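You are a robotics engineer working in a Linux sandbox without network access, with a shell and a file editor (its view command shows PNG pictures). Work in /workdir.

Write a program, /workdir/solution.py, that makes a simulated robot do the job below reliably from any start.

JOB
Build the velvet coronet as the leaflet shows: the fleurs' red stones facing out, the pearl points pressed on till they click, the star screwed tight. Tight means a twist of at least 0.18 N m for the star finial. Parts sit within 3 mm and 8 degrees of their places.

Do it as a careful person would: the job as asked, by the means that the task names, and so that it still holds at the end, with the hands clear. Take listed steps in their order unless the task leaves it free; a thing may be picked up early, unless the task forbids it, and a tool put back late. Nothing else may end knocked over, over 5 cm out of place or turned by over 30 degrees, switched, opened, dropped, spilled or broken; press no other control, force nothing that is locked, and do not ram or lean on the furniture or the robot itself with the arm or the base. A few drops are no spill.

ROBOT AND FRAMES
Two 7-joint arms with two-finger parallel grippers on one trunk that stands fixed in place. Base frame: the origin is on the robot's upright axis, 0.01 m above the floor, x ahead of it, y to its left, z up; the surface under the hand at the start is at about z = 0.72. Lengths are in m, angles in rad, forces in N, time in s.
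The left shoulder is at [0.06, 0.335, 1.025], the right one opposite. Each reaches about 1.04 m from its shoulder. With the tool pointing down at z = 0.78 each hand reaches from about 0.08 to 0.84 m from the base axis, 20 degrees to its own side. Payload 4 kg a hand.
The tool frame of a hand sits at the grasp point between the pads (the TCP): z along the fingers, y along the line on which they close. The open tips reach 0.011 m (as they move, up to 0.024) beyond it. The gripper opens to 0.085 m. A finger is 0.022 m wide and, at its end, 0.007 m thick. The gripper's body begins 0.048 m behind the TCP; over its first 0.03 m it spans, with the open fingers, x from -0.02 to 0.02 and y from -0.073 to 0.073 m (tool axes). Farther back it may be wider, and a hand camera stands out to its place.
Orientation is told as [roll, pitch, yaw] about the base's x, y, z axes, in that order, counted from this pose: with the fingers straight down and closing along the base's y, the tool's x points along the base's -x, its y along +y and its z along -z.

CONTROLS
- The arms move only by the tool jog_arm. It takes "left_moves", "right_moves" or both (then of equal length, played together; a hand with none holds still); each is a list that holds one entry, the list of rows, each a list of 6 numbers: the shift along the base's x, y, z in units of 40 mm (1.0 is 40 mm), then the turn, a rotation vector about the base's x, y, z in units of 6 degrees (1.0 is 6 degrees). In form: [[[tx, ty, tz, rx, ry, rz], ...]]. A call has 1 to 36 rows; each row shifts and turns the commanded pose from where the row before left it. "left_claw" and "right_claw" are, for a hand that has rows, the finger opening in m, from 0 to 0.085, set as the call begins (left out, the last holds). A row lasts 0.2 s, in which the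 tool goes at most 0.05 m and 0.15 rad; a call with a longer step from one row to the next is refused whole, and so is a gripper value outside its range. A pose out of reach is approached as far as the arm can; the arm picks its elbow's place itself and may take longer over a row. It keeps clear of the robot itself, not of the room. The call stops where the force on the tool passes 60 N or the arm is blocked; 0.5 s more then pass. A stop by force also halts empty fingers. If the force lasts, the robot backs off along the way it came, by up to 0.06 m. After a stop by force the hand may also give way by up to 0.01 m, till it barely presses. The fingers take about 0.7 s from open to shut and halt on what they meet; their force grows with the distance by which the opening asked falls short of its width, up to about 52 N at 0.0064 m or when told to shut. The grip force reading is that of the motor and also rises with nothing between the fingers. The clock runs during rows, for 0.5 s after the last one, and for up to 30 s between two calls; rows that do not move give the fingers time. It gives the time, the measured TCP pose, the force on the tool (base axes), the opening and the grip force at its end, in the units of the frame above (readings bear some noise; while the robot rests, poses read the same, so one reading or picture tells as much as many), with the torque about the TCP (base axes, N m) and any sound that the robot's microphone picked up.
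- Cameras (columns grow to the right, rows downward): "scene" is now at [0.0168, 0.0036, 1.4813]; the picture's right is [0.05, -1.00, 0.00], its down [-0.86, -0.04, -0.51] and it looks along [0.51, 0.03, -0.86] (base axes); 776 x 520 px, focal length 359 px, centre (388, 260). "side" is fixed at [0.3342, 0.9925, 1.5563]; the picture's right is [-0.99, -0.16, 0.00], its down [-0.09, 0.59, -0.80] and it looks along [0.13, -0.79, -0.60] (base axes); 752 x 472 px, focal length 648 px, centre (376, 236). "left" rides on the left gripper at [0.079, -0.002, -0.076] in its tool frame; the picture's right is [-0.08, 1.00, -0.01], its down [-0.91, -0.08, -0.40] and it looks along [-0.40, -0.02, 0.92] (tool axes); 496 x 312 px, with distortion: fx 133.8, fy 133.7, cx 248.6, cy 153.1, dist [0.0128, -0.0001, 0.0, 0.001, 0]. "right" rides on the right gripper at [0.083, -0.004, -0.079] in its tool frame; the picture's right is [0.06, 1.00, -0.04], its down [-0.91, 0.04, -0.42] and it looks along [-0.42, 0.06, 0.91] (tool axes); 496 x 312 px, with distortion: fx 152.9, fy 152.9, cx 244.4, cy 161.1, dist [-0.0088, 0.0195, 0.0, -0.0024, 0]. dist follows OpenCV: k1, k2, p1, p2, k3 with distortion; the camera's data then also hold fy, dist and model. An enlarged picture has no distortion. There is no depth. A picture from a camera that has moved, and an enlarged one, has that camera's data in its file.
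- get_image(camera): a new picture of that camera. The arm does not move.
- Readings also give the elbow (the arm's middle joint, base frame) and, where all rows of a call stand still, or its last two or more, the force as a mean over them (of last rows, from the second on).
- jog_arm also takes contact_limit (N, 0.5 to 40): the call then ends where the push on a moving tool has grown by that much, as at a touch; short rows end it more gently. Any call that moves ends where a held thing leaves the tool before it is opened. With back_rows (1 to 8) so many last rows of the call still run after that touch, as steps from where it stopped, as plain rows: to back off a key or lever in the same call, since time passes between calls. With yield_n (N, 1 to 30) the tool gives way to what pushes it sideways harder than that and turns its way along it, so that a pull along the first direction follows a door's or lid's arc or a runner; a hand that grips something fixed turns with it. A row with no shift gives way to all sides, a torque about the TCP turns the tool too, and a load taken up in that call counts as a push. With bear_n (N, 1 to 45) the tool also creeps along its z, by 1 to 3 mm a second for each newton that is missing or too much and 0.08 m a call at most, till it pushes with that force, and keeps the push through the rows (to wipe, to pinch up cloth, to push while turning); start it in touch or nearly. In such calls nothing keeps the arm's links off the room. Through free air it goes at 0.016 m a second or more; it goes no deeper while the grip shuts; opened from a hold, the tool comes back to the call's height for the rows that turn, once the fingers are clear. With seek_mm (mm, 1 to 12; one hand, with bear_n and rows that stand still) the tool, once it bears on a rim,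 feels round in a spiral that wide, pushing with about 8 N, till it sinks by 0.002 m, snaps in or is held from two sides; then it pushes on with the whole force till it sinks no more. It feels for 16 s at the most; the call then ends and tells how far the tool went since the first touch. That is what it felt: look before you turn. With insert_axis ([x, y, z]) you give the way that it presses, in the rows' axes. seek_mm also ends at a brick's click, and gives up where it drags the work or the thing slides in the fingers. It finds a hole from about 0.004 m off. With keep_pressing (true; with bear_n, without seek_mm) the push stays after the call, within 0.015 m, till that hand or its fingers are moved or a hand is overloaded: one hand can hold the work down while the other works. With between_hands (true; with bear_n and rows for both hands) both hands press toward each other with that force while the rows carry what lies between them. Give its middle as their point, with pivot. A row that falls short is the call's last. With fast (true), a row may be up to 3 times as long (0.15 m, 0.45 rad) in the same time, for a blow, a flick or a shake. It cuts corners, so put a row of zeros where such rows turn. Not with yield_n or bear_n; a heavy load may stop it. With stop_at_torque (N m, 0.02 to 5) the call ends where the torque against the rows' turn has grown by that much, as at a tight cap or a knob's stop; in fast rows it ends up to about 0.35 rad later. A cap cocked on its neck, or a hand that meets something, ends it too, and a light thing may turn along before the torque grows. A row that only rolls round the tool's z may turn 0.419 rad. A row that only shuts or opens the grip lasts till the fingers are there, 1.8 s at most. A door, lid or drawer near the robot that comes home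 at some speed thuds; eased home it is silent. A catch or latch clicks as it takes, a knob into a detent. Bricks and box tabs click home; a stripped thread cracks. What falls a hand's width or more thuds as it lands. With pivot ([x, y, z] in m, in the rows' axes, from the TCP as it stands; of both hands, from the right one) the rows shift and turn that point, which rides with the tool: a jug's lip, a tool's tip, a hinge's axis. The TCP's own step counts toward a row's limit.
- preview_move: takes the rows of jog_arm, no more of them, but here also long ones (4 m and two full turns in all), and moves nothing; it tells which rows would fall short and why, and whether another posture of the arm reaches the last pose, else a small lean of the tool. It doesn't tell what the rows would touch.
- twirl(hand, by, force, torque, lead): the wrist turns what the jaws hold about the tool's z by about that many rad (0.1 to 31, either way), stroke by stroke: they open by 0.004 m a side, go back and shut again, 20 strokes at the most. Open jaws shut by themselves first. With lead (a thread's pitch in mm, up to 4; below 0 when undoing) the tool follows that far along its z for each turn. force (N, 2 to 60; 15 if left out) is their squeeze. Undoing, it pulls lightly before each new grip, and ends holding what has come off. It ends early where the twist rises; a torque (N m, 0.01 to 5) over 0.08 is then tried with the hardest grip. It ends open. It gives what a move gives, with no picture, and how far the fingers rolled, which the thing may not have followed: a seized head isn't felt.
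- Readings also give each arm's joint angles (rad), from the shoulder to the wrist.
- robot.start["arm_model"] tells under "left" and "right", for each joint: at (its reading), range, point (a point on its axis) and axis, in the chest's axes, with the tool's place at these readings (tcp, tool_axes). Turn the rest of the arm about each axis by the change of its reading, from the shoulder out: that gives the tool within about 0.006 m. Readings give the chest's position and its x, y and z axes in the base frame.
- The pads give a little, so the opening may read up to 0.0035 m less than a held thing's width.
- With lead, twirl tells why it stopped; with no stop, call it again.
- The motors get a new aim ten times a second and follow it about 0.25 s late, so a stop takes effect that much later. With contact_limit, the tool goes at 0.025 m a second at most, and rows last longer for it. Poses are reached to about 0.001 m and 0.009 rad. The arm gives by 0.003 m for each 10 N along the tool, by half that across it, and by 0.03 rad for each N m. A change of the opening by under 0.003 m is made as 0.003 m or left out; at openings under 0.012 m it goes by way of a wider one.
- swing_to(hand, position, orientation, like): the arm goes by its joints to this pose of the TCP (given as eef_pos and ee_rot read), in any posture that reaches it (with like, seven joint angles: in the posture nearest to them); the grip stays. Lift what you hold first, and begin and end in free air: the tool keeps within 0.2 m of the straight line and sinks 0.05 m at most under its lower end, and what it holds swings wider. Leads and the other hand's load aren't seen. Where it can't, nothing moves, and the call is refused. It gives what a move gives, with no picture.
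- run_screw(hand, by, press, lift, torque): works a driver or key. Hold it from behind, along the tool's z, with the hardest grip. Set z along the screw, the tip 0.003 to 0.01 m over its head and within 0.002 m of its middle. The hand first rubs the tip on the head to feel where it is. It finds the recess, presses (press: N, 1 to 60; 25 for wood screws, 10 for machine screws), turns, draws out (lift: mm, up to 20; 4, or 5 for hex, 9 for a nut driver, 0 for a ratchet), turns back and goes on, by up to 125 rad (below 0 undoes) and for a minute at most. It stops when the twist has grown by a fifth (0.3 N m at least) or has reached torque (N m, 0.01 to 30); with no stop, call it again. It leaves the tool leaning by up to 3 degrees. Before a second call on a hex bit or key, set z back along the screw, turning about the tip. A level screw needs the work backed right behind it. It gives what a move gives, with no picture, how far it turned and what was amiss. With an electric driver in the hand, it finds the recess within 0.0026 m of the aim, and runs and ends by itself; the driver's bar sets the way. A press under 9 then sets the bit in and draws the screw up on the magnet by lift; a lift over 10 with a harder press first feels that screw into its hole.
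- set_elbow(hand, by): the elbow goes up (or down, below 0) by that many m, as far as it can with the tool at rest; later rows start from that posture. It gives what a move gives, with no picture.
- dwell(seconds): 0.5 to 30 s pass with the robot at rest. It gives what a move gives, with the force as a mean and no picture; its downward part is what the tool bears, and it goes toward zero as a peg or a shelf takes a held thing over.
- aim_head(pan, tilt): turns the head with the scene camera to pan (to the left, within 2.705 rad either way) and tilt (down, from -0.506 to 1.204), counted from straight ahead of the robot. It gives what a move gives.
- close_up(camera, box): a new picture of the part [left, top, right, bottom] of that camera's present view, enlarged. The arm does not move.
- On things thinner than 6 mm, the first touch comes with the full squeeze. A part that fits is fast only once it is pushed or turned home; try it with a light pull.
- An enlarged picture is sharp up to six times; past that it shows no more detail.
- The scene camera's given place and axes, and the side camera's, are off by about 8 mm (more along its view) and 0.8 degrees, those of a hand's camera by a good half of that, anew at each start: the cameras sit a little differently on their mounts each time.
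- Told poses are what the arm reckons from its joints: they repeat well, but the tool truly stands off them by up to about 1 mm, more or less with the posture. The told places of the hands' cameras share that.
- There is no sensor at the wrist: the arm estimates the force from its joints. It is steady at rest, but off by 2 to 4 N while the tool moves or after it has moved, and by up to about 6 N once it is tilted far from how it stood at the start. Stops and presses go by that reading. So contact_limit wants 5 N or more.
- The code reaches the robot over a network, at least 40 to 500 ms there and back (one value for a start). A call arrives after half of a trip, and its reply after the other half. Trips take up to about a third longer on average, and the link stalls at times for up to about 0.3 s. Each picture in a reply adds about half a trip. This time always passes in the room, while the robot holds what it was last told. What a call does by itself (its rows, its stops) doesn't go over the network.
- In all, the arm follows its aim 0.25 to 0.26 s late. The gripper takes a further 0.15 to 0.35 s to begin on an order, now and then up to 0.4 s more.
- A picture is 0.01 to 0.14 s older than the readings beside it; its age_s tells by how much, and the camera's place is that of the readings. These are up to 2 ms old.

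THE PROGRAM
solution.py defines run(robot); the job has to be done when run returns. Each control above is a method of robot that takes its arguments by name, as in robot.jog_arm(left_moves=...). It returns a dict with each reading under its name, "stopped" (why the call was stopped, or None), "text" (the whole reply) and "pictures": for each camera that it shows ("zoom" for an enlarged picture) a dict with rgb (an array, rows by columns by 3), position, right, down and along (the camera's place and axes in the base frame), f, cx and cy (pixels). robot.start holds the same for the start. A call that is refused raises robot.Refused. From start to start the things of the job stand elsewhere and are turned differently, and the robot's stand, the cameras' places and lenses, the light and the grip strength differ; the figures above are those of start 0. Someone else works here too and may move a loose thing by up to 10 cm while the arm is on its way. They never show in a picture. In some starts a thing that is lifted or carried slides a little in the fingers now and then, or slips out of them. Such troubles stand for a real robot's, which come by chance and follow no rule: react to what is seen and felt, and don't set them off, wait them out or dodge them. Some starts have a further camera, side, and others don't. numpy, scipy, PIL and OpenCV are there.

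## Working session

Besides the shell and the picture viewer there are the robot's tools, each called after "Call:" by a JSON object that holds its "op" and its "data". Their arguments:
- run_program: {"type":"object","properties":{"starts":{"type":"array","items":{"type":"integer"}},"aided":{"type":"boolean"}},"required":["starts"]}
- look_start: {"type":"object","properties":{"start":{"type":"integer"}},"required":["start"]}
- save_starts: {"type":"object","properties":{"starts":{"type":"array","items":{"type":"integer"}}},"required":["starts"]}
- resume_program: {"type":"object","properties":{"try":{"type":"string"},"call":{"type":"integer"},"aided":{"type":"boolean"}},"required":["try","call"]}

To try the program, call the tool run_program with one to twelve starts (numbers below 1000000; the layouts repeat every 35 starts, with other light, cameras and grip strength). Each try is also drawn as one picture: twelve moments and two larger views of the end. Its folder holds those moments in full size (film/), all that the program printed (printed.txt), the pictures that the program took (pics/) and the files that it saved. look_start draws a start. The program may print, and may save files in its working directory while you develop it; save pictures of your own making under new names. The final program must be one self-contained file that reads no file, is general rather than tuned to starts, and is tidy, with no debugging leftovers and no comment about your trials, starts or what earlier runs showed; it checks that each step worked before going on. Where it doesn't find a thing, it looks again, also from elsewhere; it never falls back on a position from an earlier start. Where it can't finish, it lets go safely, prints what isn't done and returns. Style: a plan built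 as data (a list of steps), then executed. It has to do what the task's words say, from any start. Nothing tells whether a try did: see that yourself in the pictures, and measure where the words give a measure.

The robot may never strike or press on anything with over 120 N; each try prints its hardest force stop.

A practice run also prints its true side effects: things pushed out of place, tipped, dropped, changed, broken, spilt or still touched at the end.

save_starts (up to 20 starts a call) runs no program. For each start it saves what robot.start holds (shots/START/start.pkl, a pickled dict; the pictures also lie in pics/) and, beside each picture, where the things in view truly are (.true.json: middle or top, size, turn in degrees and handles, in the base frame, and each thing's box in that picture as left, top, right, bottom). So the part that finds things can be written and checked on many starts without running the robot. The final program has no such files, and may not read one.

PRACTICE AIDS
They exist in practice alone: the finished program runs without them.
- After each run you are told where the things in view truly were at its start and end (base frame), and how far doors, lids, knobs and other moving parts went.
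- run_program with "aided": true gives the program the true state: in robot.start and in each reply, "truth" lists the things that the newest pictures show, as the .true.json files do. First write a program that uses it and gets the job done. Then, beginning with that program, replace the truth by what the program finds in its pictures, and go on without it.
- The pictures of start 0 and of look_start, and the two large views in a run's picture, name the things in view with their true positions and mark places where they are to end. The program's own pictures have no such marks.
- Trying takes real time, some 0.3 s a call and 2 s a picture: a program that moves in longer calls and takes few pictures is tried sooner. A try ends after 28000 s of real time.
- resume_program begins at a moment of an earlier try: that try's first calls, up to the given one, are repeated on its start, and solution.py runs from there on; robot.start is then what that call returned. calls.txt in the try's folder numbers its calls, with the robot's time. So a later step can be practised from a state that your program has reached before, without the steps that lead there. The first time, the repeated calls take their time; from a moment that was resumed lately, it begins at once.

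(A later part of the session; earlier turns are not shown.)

```bash
cd /workdir; ls runs | tail -20; cat dev/tr.sh dev/rp.py
```

```text
015_start7
015_start9
016_start1
017_start1
018_start1
019_start1
020_start17
020_start2
020_start3
020_start4
020_start6
020_start7
020_start8
020_start9
021_start0
021_start12
021_start3
021_start39
021_start4
021_start6
#!/bin/bash
# tr.sh run from-pattern [n]
sed -n "/$2/,\$p" /workdir/runs/$1/trace.txt | grep -v 'gripped\|close_in .* fit tilt0 w[56] open20\|jog_arm touch $\| pressed ' | cut -c1-150 | head -${3:-60}
"""replay helper: from rp import *; go(run, stop)"""
import devlib
from devlib import *
exec(open(os.environ.get('SRC','/workdir/dev')+'/z_trace.py').read(),vars(devlib))
from devlib import *
IMS=[]
def show(model,view,frame,label='',crop=300):
    im=draw(model,view,inverse(view.pose)@frame,crop=crop); cv2.putText(im,'%d %s'%(devlib.REC.i,label),(2,14),0,.45,(255,255,0)); IMS.append(im)
def go(run_,stop=None,echo=False,cols=4):
    r=Replay(run_,stop); devlib.REC=r; devlib.ECHO=echo
    try: devlib.run(r)
    except r.End: pass
    if IMS: mont(IMS,cols,'/workdir/view/a.png')
```

```bash
cd /workdir && d=$(ls -d runs/020*start9*); ls $d; grep -n "STEP the star" -A70 $d/trace.txt | cut -c1-170
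```

```text
calls.txt
film
film.png
pics
printed.txt
rec.pkl
solution.py
trace.txt
189:[574] STEP the star clock 1183.90
190-[582]  inspect star (279.1 84.1 19.8) 0.63 e(0.2 0.1 0.0) t0/0
191-[585]  confirm (0.1 0.0 -0.0 0.3 0.1 -0.3) 0.64 low 0.41 e(0.4 0.1 -0.0) t0/0
192-[585]  close_in right fit tilt0 w6 open20 cost 0.0
193-[587]  gripped 6.00 (-0.3 0.5 -0.4 0.1 -0.1 0.1)
194-[596]  aim (0.9 0.2 -0.1 0.6 -1.5 0.8) band (-0.1 0.1 -0.0) e(-0.0 0.8 1.3) t0/0 part e(0.4 1.0 -0.7) t2/0
195-[596]  insert right fit tilt2 w6 open20 cost 0.0
196-[598]   ! jog_arm touch 
197-[598]  inserted (0.5 0.8 2.1 -0.2 0.0 -0.2) F (0.5 -0.7 2.0)
198-[601]  twist 85.94 did 85.55 z 146.26 yaw 94.19 T 0.02 F (0.1 0.5 9.1) w 6.00 j7 -0.65
199-[606]  close_in right fit tilt0 w6 open20 cost inf
200-[608]  gripped 6.00 (-0.4 0.2 -0.5 -0.4 0.1 0.0)
201-[614]  twist 180.00 did 179.40 z 143.64 yaw 94.73 T 0.00 F (3.2 0.7 20.3) w 6.00 j7 -0.61
202-[619]  close_in right fit tilt0 w6 open20 cost inf
203-[621]  gripped 6.00 (0.7 0.6 0.1 0.1 -0.1 0.1)
204-[626]  twist 180.00 did 179.92 z 143.24 yaw 94.81 T 0.01 F (-1.2 1.4 18.7) w 6.00 j7 -0.58
205-[631]  close_in right fit tilt0 w6 open20 cost inf
206-[633]  gripped 6.00 (0.1 0.8 0.6 -0.1 0.1 -0.1)
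207-[638]  twist 180.00 did 179.80 z 143.12 yaw 95.00 T 0.16 F (2.1 2.1 20.8) w 6.00 j7 -0.56
208-[643]  close_in right fit tilt0 w6 open20 cost inf
209-[645]  gripped 6.00 (0.2 0.3 0.1 -0.1 0.0 0.0)
210-[650]  twist 180.00 did 179.68 z 142.53 yaw 95.32 T 0.02 F (0.7 0.5 19.6) w 6.00 j7 -0.53
211-[655]  close_in right fit tilt0 w6 open20 cost inf
212-[657]  gripped 6.00 (-0.2 0.4 0.0 -0.1 -0.0 0.2)
213-[662]  twist 180.00 did 179.91 z 142.13 yaw 95.42 T 0.09 F (1.5 1.5 20.5) w 6.00 j7 -0.50
214-[667]  close_in right fit tilt0 w6 open20 cost inf
215-[669]  gripped 6.00 (-0.5 0.4 0.1 -0.0 0.1 0.1)
216-[674]  twist 180.00 did 179.51 z 141.83 yaw 95.91 T 0.01 F (1.1 1.7 19.3) w 6.00 j7 -0.47
217-[679]  close_in right fit tilt0 w6 open20 cost inf
218-[681]  gripped 6.00 (-1.4 0.6 1.0 -0.2 0.3 0.1)
219-[687]  twist 180.00 did 179.62 z 140.95 yaw 96.17 T 0.03 F (2.7 2.2 25.0) w 6.00 j7 -0.44
220-[692]  close_in right fit tilt0 w6 open20 cost inf
221-[694]  gripped 6.00 (-1.4 1.0 0.1 0.2 0.1 0.1)
222-[699]  twist 180.00 did 179.22 z 140.94 yaw 96.84 T 0.03 F (1.2 2.6 18.6) w 6.00 j7 -0.41
223-[704]  close_in right fit tilt0 w6 open20 cost inf
224-[706]  gripped 6.00 (-1.6 1.5 -0.5 -0.2 -0.0 -0.1)
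225-[711]  twist 180.00 did 179.45 z 140.72 yaw 97.27 T 0.13 F (-0.1 3.4 19.6) w 6.00 j7 -0.38
226-[716]  close_in right fit tilt0 w6 open20 cost inf
227-[718]  gripped 6.00 (-0.1 1.0 0.0 0.1 0.0 -0.3)
228-[723]  twist 180.00 did 179.22 z 140.04 yaw 97.82 T 0.04 F (-0.9 5.7 20.7) w 6.00 j7 -0.36
229-[728]  close_in right fit tilt0 w6 open20 cost inf
230-[730]  gripped 6.00 (0.3 1.0 -0.0 -0.1 -0.0 0.2)
231-[735]  twist 180.00 did 179.51 z 139.91 yaw 98.20 T 0.04 F (2.6 0.9 21.1) w 6.00 j7 -0.33
232-[740]  close_in right fit tilt0 w6 open20 cost inf
233-[742]  gripped 6.00 (0.2 0.8 0.3 0.0 -0.1 -0.0)
234-[747]  twist 180.00 did 179.45 z 139.54 yaw 98.69 T 0.02 F (-0.5 3.0 21.4) w 6.00 j7 -0.30
235-[752]  close_in right fit tilt0 w6 open20 cost inf
236-[754]  gripped 6.00 (0.5 0.5 -0.3 -0.0 0.1 0.2)
237-[759]   ! jog_arm the torque grew by the amount asked 
238-[759]  twist 180.00 did 74.08 z 140.11 yaw 24.66 T -0.02 F (-0.6 1.3 0.0) w 6.00 j7 1.36
239-[764]  close_in right fit tilt0 w6 open20 cost inf
240-[766]  gripped 6.00 (0.3 -0.2 0.2 0.3 0.1 0.3)
241-[772]  twist 10.00 did 9.63 z 140.20 yaw 15.15 T 0.14 F (0.5 0.4 32.7) w 6.00 j7 1.22
242-[773]  twist 10.00 did 9.80 z 140.20 yaw 5.36 T 0.40 F (-0.8 0.1 33.1) w 6.00 j7 1.06
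243-[774]  twist 10.00 did 9.68 z 140.20 yaw 175.67 T 0.41 F (0.3 -0.7 32.5) w 6.00 j7 0.91
244-[775]  twist 10.00 did 10.20 z 140.11 yaw 165.47 T 0.62 F (-0.2 -0.1 32.2) w 6.00 j7 0.76
245-[776]  twist 10.00 did 9.68 z 140.11 yaw 155.79 T 0.81 F (1.2 0.3 32.0) w 6.40 j7 0.61
246-[777]  twist 10.00 did 9.68 z 140.11 yaw 146.11 T 0.74 F (-0.6 -1.4 32.5) w 6.40 j7 0.45
247-[778]  twist 10.00 did 9.74 z 140.01 yaw 136.37 T 0.78 F (1.3 0.5 32.3) w 6.40 j7 0.29
248-[779]  twist 10.00 did 9.91 z 140.01 yaw 126.46 T 0.93 F (0.9 0.2 31.8) w 6.40 j7 0.15
249-[784]  inplace True 0.55 (0.6 0.4 0.9 -0.3 0.4 0.9) e(0.0 -0.1 0.1) t0/0
```

```bash
cd /workdir && cat runs/020_start{2,7,9,17}/trace.txt | awk '/STEP/{s=$4" "$5} /close_in/{u=$4; w=$6} /gripped/{print s,u,w,$3}' | sed 's/ at//;s/ clock//' | sort | uniq -c | awk '{printf "%s; ", $0}' | tr -s ' '; echo; grep -h -B3 -A6 "left the tool" runs/020_*/trace.txt | cut -c1-170
```

```text
 1 collar fit w31 30.00; 1 collar fit w31 30.70; 1 collar fit w31 31.20; 1 collar fit w31 31.30; 2 collar fit w32 31.60; 1 dome fit w17 17.10; 1 dome fit w17 17.30; 1 dome fit w17 17.70; 1 dome fit w18 17.60; 4 fleur fit w4 4.80; 4 fleur fit w5 4.70; 10 fleur fit w5 4.80; 1 gold arch fit w13 13.20; 3 gold arch fit w14 13.60; 1 orb fit w31 31.10; 1 orb fit w32 31.30; 1 orb fit w32 31.60; 2 orb fit w32 31.70; 4 pearl point fit w14 13.70; 4 pearl point fit w14 13.90; 5 pearl point fit w14 14.00; 4 pearl point fit w14 14.10; 3 pearl point pass w12 12.30; 7 pearl point pass w12 12.40; 2 pearl point pass w12 12.50; 1 pearl point pass w12 12.80; 1 silver arch fit w13 13.20; 2 silver arch fit w14 13.60; 1 silver arch fit w14 14.00; 13 star fit w5 5.60; 1 star fit w6 5.60; 13 star fit w6 5.90; 15 star fit w6 6.00; 15 star fit w6 6.10; 1 star pass w20 20.30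; 1 star pass w20 20.80; 1 star shift w32 34.70; 
[118]  confirm (-0.0 -0.1 -0.0 -0.5 0.1 0.2) 0.27 low 1.60 e(0.3 -0.7 -0.1) t1/0
[118]  close_in left fit tilt1 w5 open19 cost 1.9
[120]  gripped 4.80 (0.0 -0.1 0.0 -0.3 -0.1 -0.1)
[121]   ! jog_arm the held thing left the tool 
[121] TROUBLE the part has slipped out of the fingers
[121] STEP the fleur at 180 degrees clock 231.40
[129] survey fl:152,107 fl:152,35 pe:351,-100 pe:313,30 pe:210,106 pe:210,35 do:-314,-109 si:-220,39 go:-220,103 co:229,-96 or:337,77 st:341,159
[135]  inspect fleur (151.6 34.2 32.5) 0.47 e(0.7 0.6 0.1) t0/0
[138]  confirm (-0.1 0.0 0.1 -0.3 0.2 -0.3) 0.33 low 1.85 e(0.6 0.6 0.1) t0/0
[138]  close_in left fit tilt0 w5 open19 cost 1.9
[140]  gripped 4.80 (0.0 -0.1 -0.1 0.2 0.1 0.2)
[141]   ! jog_arm the held thing left the tool 
[141] TROUBLE the part has slipped out of the fingers
[141] STEP the fleur at 180 degrees clock 268.00
[149] survey fl:152,107 fl:152,35 pe:351,-100 pe:313,30 pe:210,106 pe:210,35 do:-314,-109 si:-220,39 go:-220,103 co:229,-96 or:337,77 st:341,159
[155]  inspect fleur (151.8 34.2 32.3) 0.45 e(0.7 0.5 -0.1) t0/0
[158]  confirm (0.0 -0.0 -0.1 -0.1 0.1 -0.6) 0.32 low 1.53 e(0.7 0.4 -0.2) t0/0
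[158]  close_in left fit tilt0 w5 open19 cost 1.9
--
[467]  confirm (0.3 0.3 0.1 -1.8 -1.4 -0.5) 0.52 low -0.03 e(1.2 0.2 0.5) t6/0
[467]  close_in left fit tilt6 w31 open39 cost 2.1
[469]  gripped 30.70 (-0.6 -0.5 0.5 0.1 -0.3 -0.0)
[470]   ! jog_arm the held thing left the tool 
[470] TROUBLE the part has slipped out of the fingers
[470] STEP the collar clock 873.30
[478] survey co:227,-94 or:337,77 st:341,159
[484]  inspect collar (226.4 -94.1 6.1) 0.52 e(0.7 0.1 0.7) t5/0
[487]  confirm (-0.1 0.1 0.2 -3.6 -0.3 3.2) 0.53 low 0.27 e(0.6 0.2 0.9) t7/0
[487]  close_in left fit tilt7 w31 open39 cost 2.2
--
[526]  confirm (-0.1 0.1 0.5 1.3 -0.5 3.9) 0.42 low 0.05 e(0.6 -0.3 0.0) t1/0
[526]  close_in right fit tilt14 w32 open46 cost 1.5
[528]  gripped 31.70 (-0.7 -0.8 1.5 -0.1 0.1 -0.1)
[531]   ! jog_arm the held thing left the tool thud
[531] TROUBLE the right hand was stopped on its way
[531] STEP the orb clock 972.60
[539] survey or:173,-42 st:341,159
[545]  inspect orb (176.7 -44.9 16.7) 0.46 e(0.0 -0.9 0.3) t49/131
[548]  confirm (0.3 0.2 -0.6 -1.2 4.3 4.9) 0.58 low 0.14 e(0.4 -0.7 -0.3) t50/131
[548]  close_in left fit tilt35 w32 open46 cost 2.6
--
[518]  confirm (0.6 0.1 0.4 0.3 1.1 -1.1) 0.44 low 1.41 e(-0.3 -0.1 1.3) t29/29
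[518]  close_in right fit tilt2 w32 open40 cost 2.7
[520]  gripped 31.20 (0.3 0.6 -0.0 -0.2 0.1 -0.3)
[523]   ! jog_arm the held thing left the tool thud
[523] TROUBLE the right hand was stopped on its way
[523] STEP the collar clock 812.80
[531] survey co:288,-57 or:278,0 st:333,148
[537]  inspect collar (287.4 -56.9 6.0) 0.55 e(-1.0 0.1 0.6) t3/0
[540]  confirm (-0.5 -0.1 0.1 0.7 -1.6 0.7) 0.69 low 0.41 e(-1.5 0.0 0.7) t4/0
[540]  close_in right fit tilt19 w32 open46 cost 3.2
--
[292]  confirm (-0.3 -0.1 -0.4 -1.3 9.3 -10.1) 0.34 low 72.50 e(-0.6 -1.0 -0.4) t34/34
[292]  close_in right fit tilt48 w14 open28 cost 2.2
[294]  gripped 14.00 (-0.2 0.2 -0.4 0.1 -0.3 0.1)
[300]   ! jog_arm the held thing left the tool thud
[300] TROUBLE the right hand was stopped on its way
[300] STEP the pearl point at 225 degrees clock 662.90
[308] survey pe:186,-112 pe:271,-13 do:-223,-74 si:-223,40 go:-223,105 co:307,-87 or:306,-11 st:280,84
[314]  inspect pearl point (270.6 -13.0 17.9) 0.79 e(0.1 0.3 0.1) t0/0
[314]  inspect orb (305.7 -11.2 14.4) 0.39 e(0.1 0.1 -0.4) t11/0
[319]  confirm (0.1 0.0 -0.1 0.0 -0.1 0.1) 0.78 low 0.27 e(0.2 0.3 -0.0) t0/0
--
[351]  close_in left pass tilt30 w12 open16 cost 10.9
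[353]  gripped 12.40 (-1.2 0.1 1.2 0.1 -0.3 0.1)
[354]  hand_over (220.0 0.0 90.0)
[356]   ! jog_arm the held thing left the tool 
[356] TROUBLE the left hand was stopped on its way
[356] STEP the pearl point at 315 degrees clock 780.50
[364] survey pe:212,2 do:-223,-74 si:-223,40 go:-223,105 co:307,-87 or:306,-11 st:280,84
[370]  inspect pearl point (211.6 2.9 7.3) 0.55 e(0.6 -0.1 -0.5) t87/88
[373]  confirm (-0.1 -0.2 -0.2 1.3 1.0 0.0) 0.67 low 0.35 e(0.5 -0.3 -0.6) t88/88
[373]  close_in left pass tilt2 w12 open20 cost 4.4
--
[503]  confirm (0.5 0.3 -0.4 -3.7 0.3 -0.5) 0.74 low 0.33 e(-0.1 -0.3 -0.3) t1/0
[503]  close_in left fit tilt1 w32 open46 cost 1.9
[505]  gripped 31.60 (-0.2 -0.3 -0.0 -0.1 -0.1 0.2)
[508]   ! jog_arm the held thing left the tool thud
[508] TROUBLE the left hand was stopped on its way
[508] STEP the collar clock 1067.20
[516] survey co:262,-65 or:306,-11 st:280,84
[522]  inspect collar (262.1 -65.2 6.2) 0.61 e(-0.3 -0.2 0.4) t6/0
[525]  confirm (0.4 0.2 -0.6 -5.3 0.3 -0.2) 0.75 low 0.52 e(0.1 0.0 -0.1) t1/0
[525]  close_in left fit tilt1 w32 open40 cost 2.1
```

```bash
cd /workdir && grep -n "^class \|^def \|    def " src/b_vision.py src/c_models.py | cut -c1-150; sed -n '/^class Chart/,$p' src/b_vision.py
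```

```text
src/b_vision.py:5:class Solid:
src/b_vision.py:8:    def __init__(self, points, paint, edged=True):
src/b_vision.py:16:    def planes(self):
src/b_vision.py:19:    def entry(self, eye, rays):
src/b_vision.py:32:    def rim(self, eye, step):
src/b_vision.py:50:class Outline:
src/b_vision.py:56:    def part(self, keep):
src/b_vision.py:60:def outline(model, eye, step):
src/b_vision.py:85:def goldenness(rgb):
src/b_vision.py:90:def likeness(paint, colours):
src/b_vision.py:113:def contrast(change, level):
src/b_vision.py:119:def hue_change(tones):
src/b_vision.py:123:def pieced(pictures):
src/b_vision.py:142:class View:
src/b_vision.py:148:    def __init__(self, picture, blinds=()):
src/b_vision.py:159:    def pixels(self, local):
src/b_vision.py:162:    def project(self, points):
src/b_vision.py:165:    def on_level(self, pixels, z):
src/b_vision.py:171:    def grain(self, point):
src/b_vision.py:175:    def sample(self, pixels):
src/b_vision.py:179:    def against(self, spots):
src/b_vision.py:190:    def learn_grounds(self, wood, felt, board):
src/b_vision.py:202:    def shows(self, points):
src/b_vision.py:212:class Edges:
src/b_vision.py:215:    def __init__(self, model, view, local, reach, spacing=3.0):
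src/b_vision.py:233:    def scan(self, steps, along):
src/b_vision.py:251:    def travel(self, local):
src/b_vision.py:255:    def pull(self, travel, blur):
src/b_vision.py:262:    def support(self, local, blur=1.2):
src/b_vision.py:268:class Fit:
src/b_vision.py:275:    def score(self):
src/b_vision.py:279:def fit(terms, doubt, reach, start=None, spacing=3.0):
src/b_vision.py:312:def paintwork(model, view, frame):
src/b_vision.py:326:class Chart:
src/b_vision.py:330:    def __init__(self, view, frame, low, high, cell):
src/b_vision.py:344:    def cells(self, points):
src/b_vision.py:349:    def cover(self, model, frame):
src/b_vision.py:356:    def openness(self, points):
src/b_vision.py:360:    def layer(self, paint):
src/b_vision.py:378:    def slide(self, line, local, reach, count=1):
src/c_models.py:13:def lathe(profile, paint, sides=32):
src/c_models.py:19:def disc(radius, bottom, top, paint):
src/c_models.py:23:def ball(radius, height, paint, sides=24):
src/c_models.py:28:def block(xs, ys, zs, paint):
src/c_models.py:32:def placed(frame, model):
src/c_models.py:36:def plain(model):
src/c_models.py:40:def scaled(factor):
src/c_models.py:44:def around(model, count, first=0.0):
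src/c_models.py:48:def ring(profile, paint, count=24):
src/c_models.py:58:def plate(corners, half, paint):
src/c_models.py:63:def both_sides(corners):
src/c_models.py:67:def hole(radius, height):
src/c_models.py:71:def band_model():
src/c_models.py:87:def felt_model():
src/c_models.py:91:def stands_model():
src/c_models.py:99:def leaflet_model():
src/c_models.py:103:def table_model():
src/c_models.py:110:def fleur_model():
src/c_models.py:122:def pearl_model():
src/c_models.py:126:def dome_model():
src/c_models.py:131:def arch_model(paint, rise, beads, bead_paint):
src/c_models.py:143:def silver_arch_model():
src/c_models.py:148:def gold_arch_model():
src/c_models.py:153:def collar_model():
src/c_models.py:157:def orb_model():
src/c_models.py:163:def star_model():
class Chart:
    """A view drawn on the x-y plane of a frame, on which outlines are slid about to find things."""
    DIRECTIONS = 16

    def __init__(self, view, frame, low, high, cell):
        self.view, self.frame, self.low, self.cell = view, frame, np.asarray(low, float), cell
        self.eye = apply(inverse(frame), view.pose[:3, 3])
        xs, ys = np.meshgrid(np.arange(low[0], high[0], cell), np.arange(low[1], high[1], cell))
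        spots = apply(frame, np.dstack([xs, ys, 0 * xs]))
        blur = max(0.4 * cell / view.grain(spots.mean((0, 1))), 0.3)
        self.colours = cv2.remap(cv2.GaussianBlur(view.colours, (0, 0), blur), view.project(spots).astype(np.float32),
                                 None, cv2.INTER_LINEAR, borderMode=cv2.BORDER_REPLICATE)
        smooth = cv2.GaussianBlur(self.colours[..., :3], (0, 0), 0.7)
        dx, dy = (contrast(cv2.Sobel(smooth, -1, *order) / 4, smooth) for order in ((1, 0), (0, 1)))
        self.tensor = (dx * dx).sum(2), (dx * dy).sum(2), (dy * dy).sum(2)
        self.open = np.ones(xs.shape, np.uint8)
        self.layers = {}

    def cells(self, points):
        """Where points, given in the chart's frame, appear on it."""
        flat = self.eye[:2] + (points - self.eye)[..., :2] * self.eye[2] / (self.eye[2] - points[..., 2:])
        return np.rint((flat - self.low) / self.cell).astype(np.int32)

    def cover(self, model, frame):
        """Leaves out of the search what a known thing accounts for."""
        for solid in model:
            corners = self.cells(apply(inverse(self.frame) @ frame, solid.points))
            cv2.fillConvexPoly(self.open, cv2.convexHull(corners), 0)
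        self.layers = {}

    def openness(self, points):
        columns, rows = np.clip(self.cells(apply(inverse(self.frame), points)), 0, np.flip(self.open.shape) - 1).T
        return self.open[rows, columns].mean()

    def layer(self, paint):
        """For each outward direction, how strongly the paint has such an edge near each cell."""
        if paint not in self.layers:
            xx, xy, yy = self.tensor
            like = likeness(paint, self.colours) * self.open
            self.layers[paint] = np.zeros((self.DIRECTIONS, *like.shape), np.uint8)
            for index in range(self.DIRECTIONS):
                x, y = (float(part) for part in turn(z=2 * np.pi * index / self.DIRECTIONS)[:2, 0])
                across = x * x * xx + 2 * x * y * xy + y * y * yy
                edge = across ** 2 / ((across + 0.12 ** 2) * (3 * (xx + yy) - 2 * across + 1e-6))
                inside, outside = (np.roll(like, (round(way * y), round(way * x)), (0, 1)) for way in (2, -2))
                match = (0.1 * self.open + 0.9 * inside) * (1 - 0.45 * outside)
                spread = (85 * edge * match).astype(np.uint8)
                for shape in (cv2.MORPH_RECT, cv2.MORPH_CROSS, cv2.MORPH_RECT):
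                    spread = cv2.dilate(spread, cv2.getStructuringElement(shape, (3, 3)))
                    self.layers[paint][index] += spread
        return self.layers[paint]

    def slide(self, line, local, reach, count=1):
        """The best scores and poses of an outline that is slid about the pose local in the chart's frame."""
        points, tangents = apply(local, line.points), line.tangents @ local[:3, :3].T
        out = np.cross(tangents, points - self.eye)
        directions = np.rint(np.arctan2(out[:, 1], out[:, 0]) * self.DIRECTIONS / (2 * np.pi)).astype(int)
        enlarged = self.eye[2] / (self.eye[2] - points[:, 2].mean())
        half = int(reach * enlarged / self.cell) + 1
        side = 2 * half + 1
        corners = self.cells(points) - half
        within = np.all((corners >= 0) & (corners + side <= self.open.shape[::-1]), axis=1)
        total = np.zeros((side, side), np.uint16)
        for paint in np.unique(line.paints):
            rows = within & (line.paints == paint)
            windows = np.lib.stride_tricks.sliding_window_view(self.layer(paint), (side, side), (1, 2))
            total += windows[directions[rows], corners[rows, 1], corners[rows, 0]].sum(0, dtype=np.uint16)
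        found = []
        for _ in range(count):
            _, best, _, spot = cv2.minMaxLoc(total)
            way = (np.array(spot) - half) * self.cell / enlarged
            found.append((best / 255 / len(points), self.frame @ shift(*way) @ local))
            cv2.circle(total, spot, int(12 * MM / self.cell), 0, -1)
        return found
```

```bash
cd /workdir && cat dev/sub.py && sed -n '142,325p' src/b_vision.py
```

```text
def sub(f,a,b):
    f='/workdir/src/'+[x for x in __import__('os').listdir('/workdir/src') if x.startswith(f+'_')][0] if len(f)==1 else f
    s=open(f).read(); assert s.count(a)==1,(f,s.count(a),a); open(f,'w').write(s.replace(a,b,1))
class View:
    """A picture with its camera's pose, and the solids (in the base frame) that may hide things.

    Its colours have four channels: red, green, blue and goldenness.
    """

    def __init__(self, picture, blinds=()):
        rgb = np.asarray(picture["rgb"], np.float32)
        self.size = np.array(rgb.shape[1::-1])
        self.colours = np.dstack([rgb, goldenness(rgb)])
        self.f = picture["f"]
        self.middle = np.array([picture["cx"], picture["cy"]]) - 0.5
        axes = np.array([picture["right"], picture["down"], picture["along"]]).T
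        self.told = pose(picture["position"], Rotation.from_matrix(axes).as_matrix())
        self.pose = self.told
        self.blinds = list(blinds)

    def pixels(self, local):
        return local[..., :2] / np.maximum(local[..., 2:], 1e-3) * self.f + self.middle

    def project(self, points):
        return self.pixels(apply(inverse(self.pose), points))

    def on_level(self, pixels, z):
        """The points at height z that these pixels show."""
        flat = (np.atleast_2d(pixels) - self.middle) / self.f
        rays = np.c_[flat, np.ones(len(flat))] @ self.pose[:3, :3].T
        return self.pose[:3, 3] + rays * ((z - self.pose[2, 3]) / rays[:, 2:])

    def grain(self, point):
        """The size of a pixel at a point."""
        return length(point - self.pose[:3, 3]) / self.f

    def sample(self, pixels):
        return cv2.remap(self.colours, pixels.astype(np.float32), None, cv2.INTER_LINEAR,
                         borderMode=cv2.BORDER_REPLICATE)

    def against(self, spots):
        """How each pixel's tone differs from that of a ground on which most of these points lie."""
        tones = np.log(cv2.GaussianBlur(self.colours[..., :3], (0, 0), 0.8) + 12)
        ground = np.median(np.log(self.sample(self.project(spots)[None])[0, :, :3] + 12), axis=0)
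        step = int(4 * MM / self.grain(spots.mean(0))) + 1
        for width in (0.2, 0.12, 0.08):
            weights = np.exp(-(hue_change(tones[::step, ::step] - ground) / width) ** 2)[..., None] + 1e-9
            sums = cv2.GaussianBlur(np.dstack([tones[::step, ::step] * weights, weights]), (0, 0), 6)
            ground = sums[..., :3] / sums[..., 3:]
        return tones - cv2.resize(ground, self.size)

    def learn_grounds(self, wood, felt, board):
        """Takes account of wood that looks golden and of gold that mirrors the felt, given points on each."""
        on_felt = np.zeros(self.size[::-1], np.uint8)
        board = board[apply(inverse(self.pose), board)[:, 2] > 0.02]
        on_felt = cv2.fillConvexPoly(on_felt, cv2.convexHull(self.project(board).astype(np.int32)), 1) > 0
        if len(wood) > 60:
            self.colours[..., 3] *= np.maximum(on_felt, ramp(hue_change(self.against(wood)), 0.03, 0.18))
        if len(felt) > 60:
            red, _, blue = np.moveaxis(self.against(felt), -1, 0)
            mirrored = on_felt * ramp(red - blue, 0.1, 0.35) * ramp(blue, 0.1, -0.15)
            self.colours[..., 3] = np.maximum(self.colours[..., 3], 0.85 * mirrored)

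    def shows(self, points):
        pixels = self.project(points)
        seen = np.all((pixels > 2) & (pixels < self.size - 3), axis=1)
        eye = self.pose[:3, 3]
        rays, depth = unit(points - eye), length(points - eye)
        for solid in self.blinds:
            seen &= solid.entry(eye, rays) > depth
        return seen


class Edges:
    """The edges that a picture shows along the normals of a model's outline."""

    def __init__(self, model, view, local, reach, spacing=3.0):
        eye = inverse(local)[:3, 3]
        centre = np.mean([solid.centre for solid in model], axis=0)
        self.view = view
        self.grain = length(eye - centre) / view.f
        whole = outline(model, eye, spacing * self.grain)
        self.line = whole.part(view.shows(apply(view.pose @ local, whole.points)))
        self.share = len(self.line.points) / max(len(whole.points), 1)
        self.origin = view.pixels(apply(local, self.line.points))
        along = unit(view.pixels(apply(local, self.line.points + 1e-5 * self.line.tangents)) - self.origin)
        self.normal = along[:, ::-1] * (1, -1)
        span = int(min(reach / self.grain, 60)) + 6
        steps = np.arange(-span, span + 1.0)
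        self.offset = np.zeros((len(along), len(steps) - 6))
        self.quality = self.offset.copy()
        if len(along):
            self.scan(steps, along)

    def scan(self, steps, along):
        lines = self.origin[:, None] + steps[:, None] * self.normal[:, None]
        before, on, after = (self.view.sample(lines + side * along[:, None]) for side in (-1, 0, 1))
        profile = ndimage.gaussian_filter1d((before + on + after) / 3, 0.6, axis=1)
        change = np.gradient(profile[..., :3], axis=1) * 2
        steep = length(change)
        inner, peak, outer = steep[:, 2:-4], steep[:, 3:-3], steep[:, 4:-2]
        crest = (peak > inner) & (peak >= outer)
        self.offset = steps[3:-3] + np.where(crest, (outer - inner) / (4 * peak - 2 * inner - 2 * outer + 1e-6), 0)
        strength = length(contrast(change, profile[..., :3]))[:, 3:-3]
        square = peak ** 2 / (peak ** 2 + 3 * length((after - before)[:, 3:-3, :3]) ** 2 + 1e-6)
        match = np.ones_like(peak)
        for paint in np.unique(self.line.paints):
            rows = self.line.paints == paint
            like = likeness(paint, profile[rows])
            match[rows] = (0.15 + 0.85 * like[:, :-6]) * (1 - 0.45 * like[:, 6:])
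        self.quality = crest * square * match * strength ** 2 / (strength ** 2 + 0.12 ** 2)

    def travel(self, local):
        """How far the outline's points go along their normals with the model at another pose."""
        return ((self.view.pixels(apply(local, self.line.points)) - self.origin) * self.normal).sum(1)

    def pull(self, travel, blur):
        """For each point, the way to the edges near it, and how much that counts."""
        gap = self.offset - travel[:, None]
        weight = self.quality ** 2 * np.exp(-0.5 * (gap / blur) ** 2)
        total = weight.sum(1)
        return (weight * gap).sum(1) / (total + 1e-9), total / (total + 0.1)

    def support(self, local, blur=1.2):
        gap = self.offset - self.travel(local)[:, None]
        return (self.quality * np.exp(-0.5 * (gap / max(blur, 0.35 * MM / self.grain)) ** 2)).max(1)


@dataclass
class Fit:
    values: np.ndarray
    spread: np.ndarray
    scores: list
    shares: list

    @property
    def score(self):
        return np.dot(self.scores, self.shares) / (np.sum(self.shares) + 1e-9)


def fit(terms, doubt, reach, start=None, spacing=3.0):
    """Finds the values that lay outlines on the edges in pictures.

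    A term is a model, a view and a function from the values to the model's pose
    in that camera. doubt is how far each value may be from zero, and reach how
    far the outlines may be off at first.
    """
    doubt = np.asarray(doubt, float)
    values = np.zeros(len(doubt)) if start is None else np.array(start, float)
    probes = np.eye(len(doubt)) * 1e-5
    rounds = max(2, int(np.log2(reach / (0.25 * MM))) + 1)
    for width in reach * 0.5 ** np.arange(rounds):
        linear = []
        for model, view, place in terms:
            edges = Edges(model, view, place(values), 1.3 * width, spacing)
            linear.append((edges, np.stack([edges.travel(place(values + probe)) for probe in probes], 1) / 1e-5))
        step = np.zeros(len(doubt))
        for share in np.geomspace(0.6, 0.3, 6):
            stiffness, force = np.diag(doubt ** -2), -(values + step) / doubt ** 2
            for edges, slopes in linear:
                blur = max(share * width / edges.grain, 1.0)
                gap, weight = edges.pull(slopes @ step, blur)
                weighted = slopes.T * weight / (1 + 0.1 * blur ** 2)
                stiffness += weighted @ slopes
                force += weighted @ gap
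            step += np.linalg.solve(stiffness, force)
        values += step
    supports = [edges.support(place(values)) for (edges, _), (_, _, place) in zip(linear, terms)]
    return Fit(values, np.sqrt(np.diag(np.linalg.inv(stiffness))),
               [support.sum() / max(len(support), 1) for support in supports],
               [edges.share for edges, _ in linear])


def paintwork(model, view, frame):
    """For each of the model's paints in sight, how well the picture's colours match it."""
    eye = apply(inverse(frame), view.pose[:3, 3])
    targets = np.concatenate([solid.centre + share * (solid.points[::len(solid.points) // 12 + 1] - solid.centre)
                              for solid in model for share in (0.4, 0.75)])
    rays = unit(targets[view.shows(apply(frame, targets))] - eye)
    paints = np.array([solid.paint for solid in model])[np.argmin([solid.entry(eye, rays) for solid in model], 0)]
    if not len(rays):
        return []
    colours = view.sample(view.project(apply(frame, eye + rays))[None])[0]
    return [likeness(paint, colours[paints == paint]).mean()
            for paint in set(paints) - {"hole"} if (paints == paint).sum() >= 5]
```

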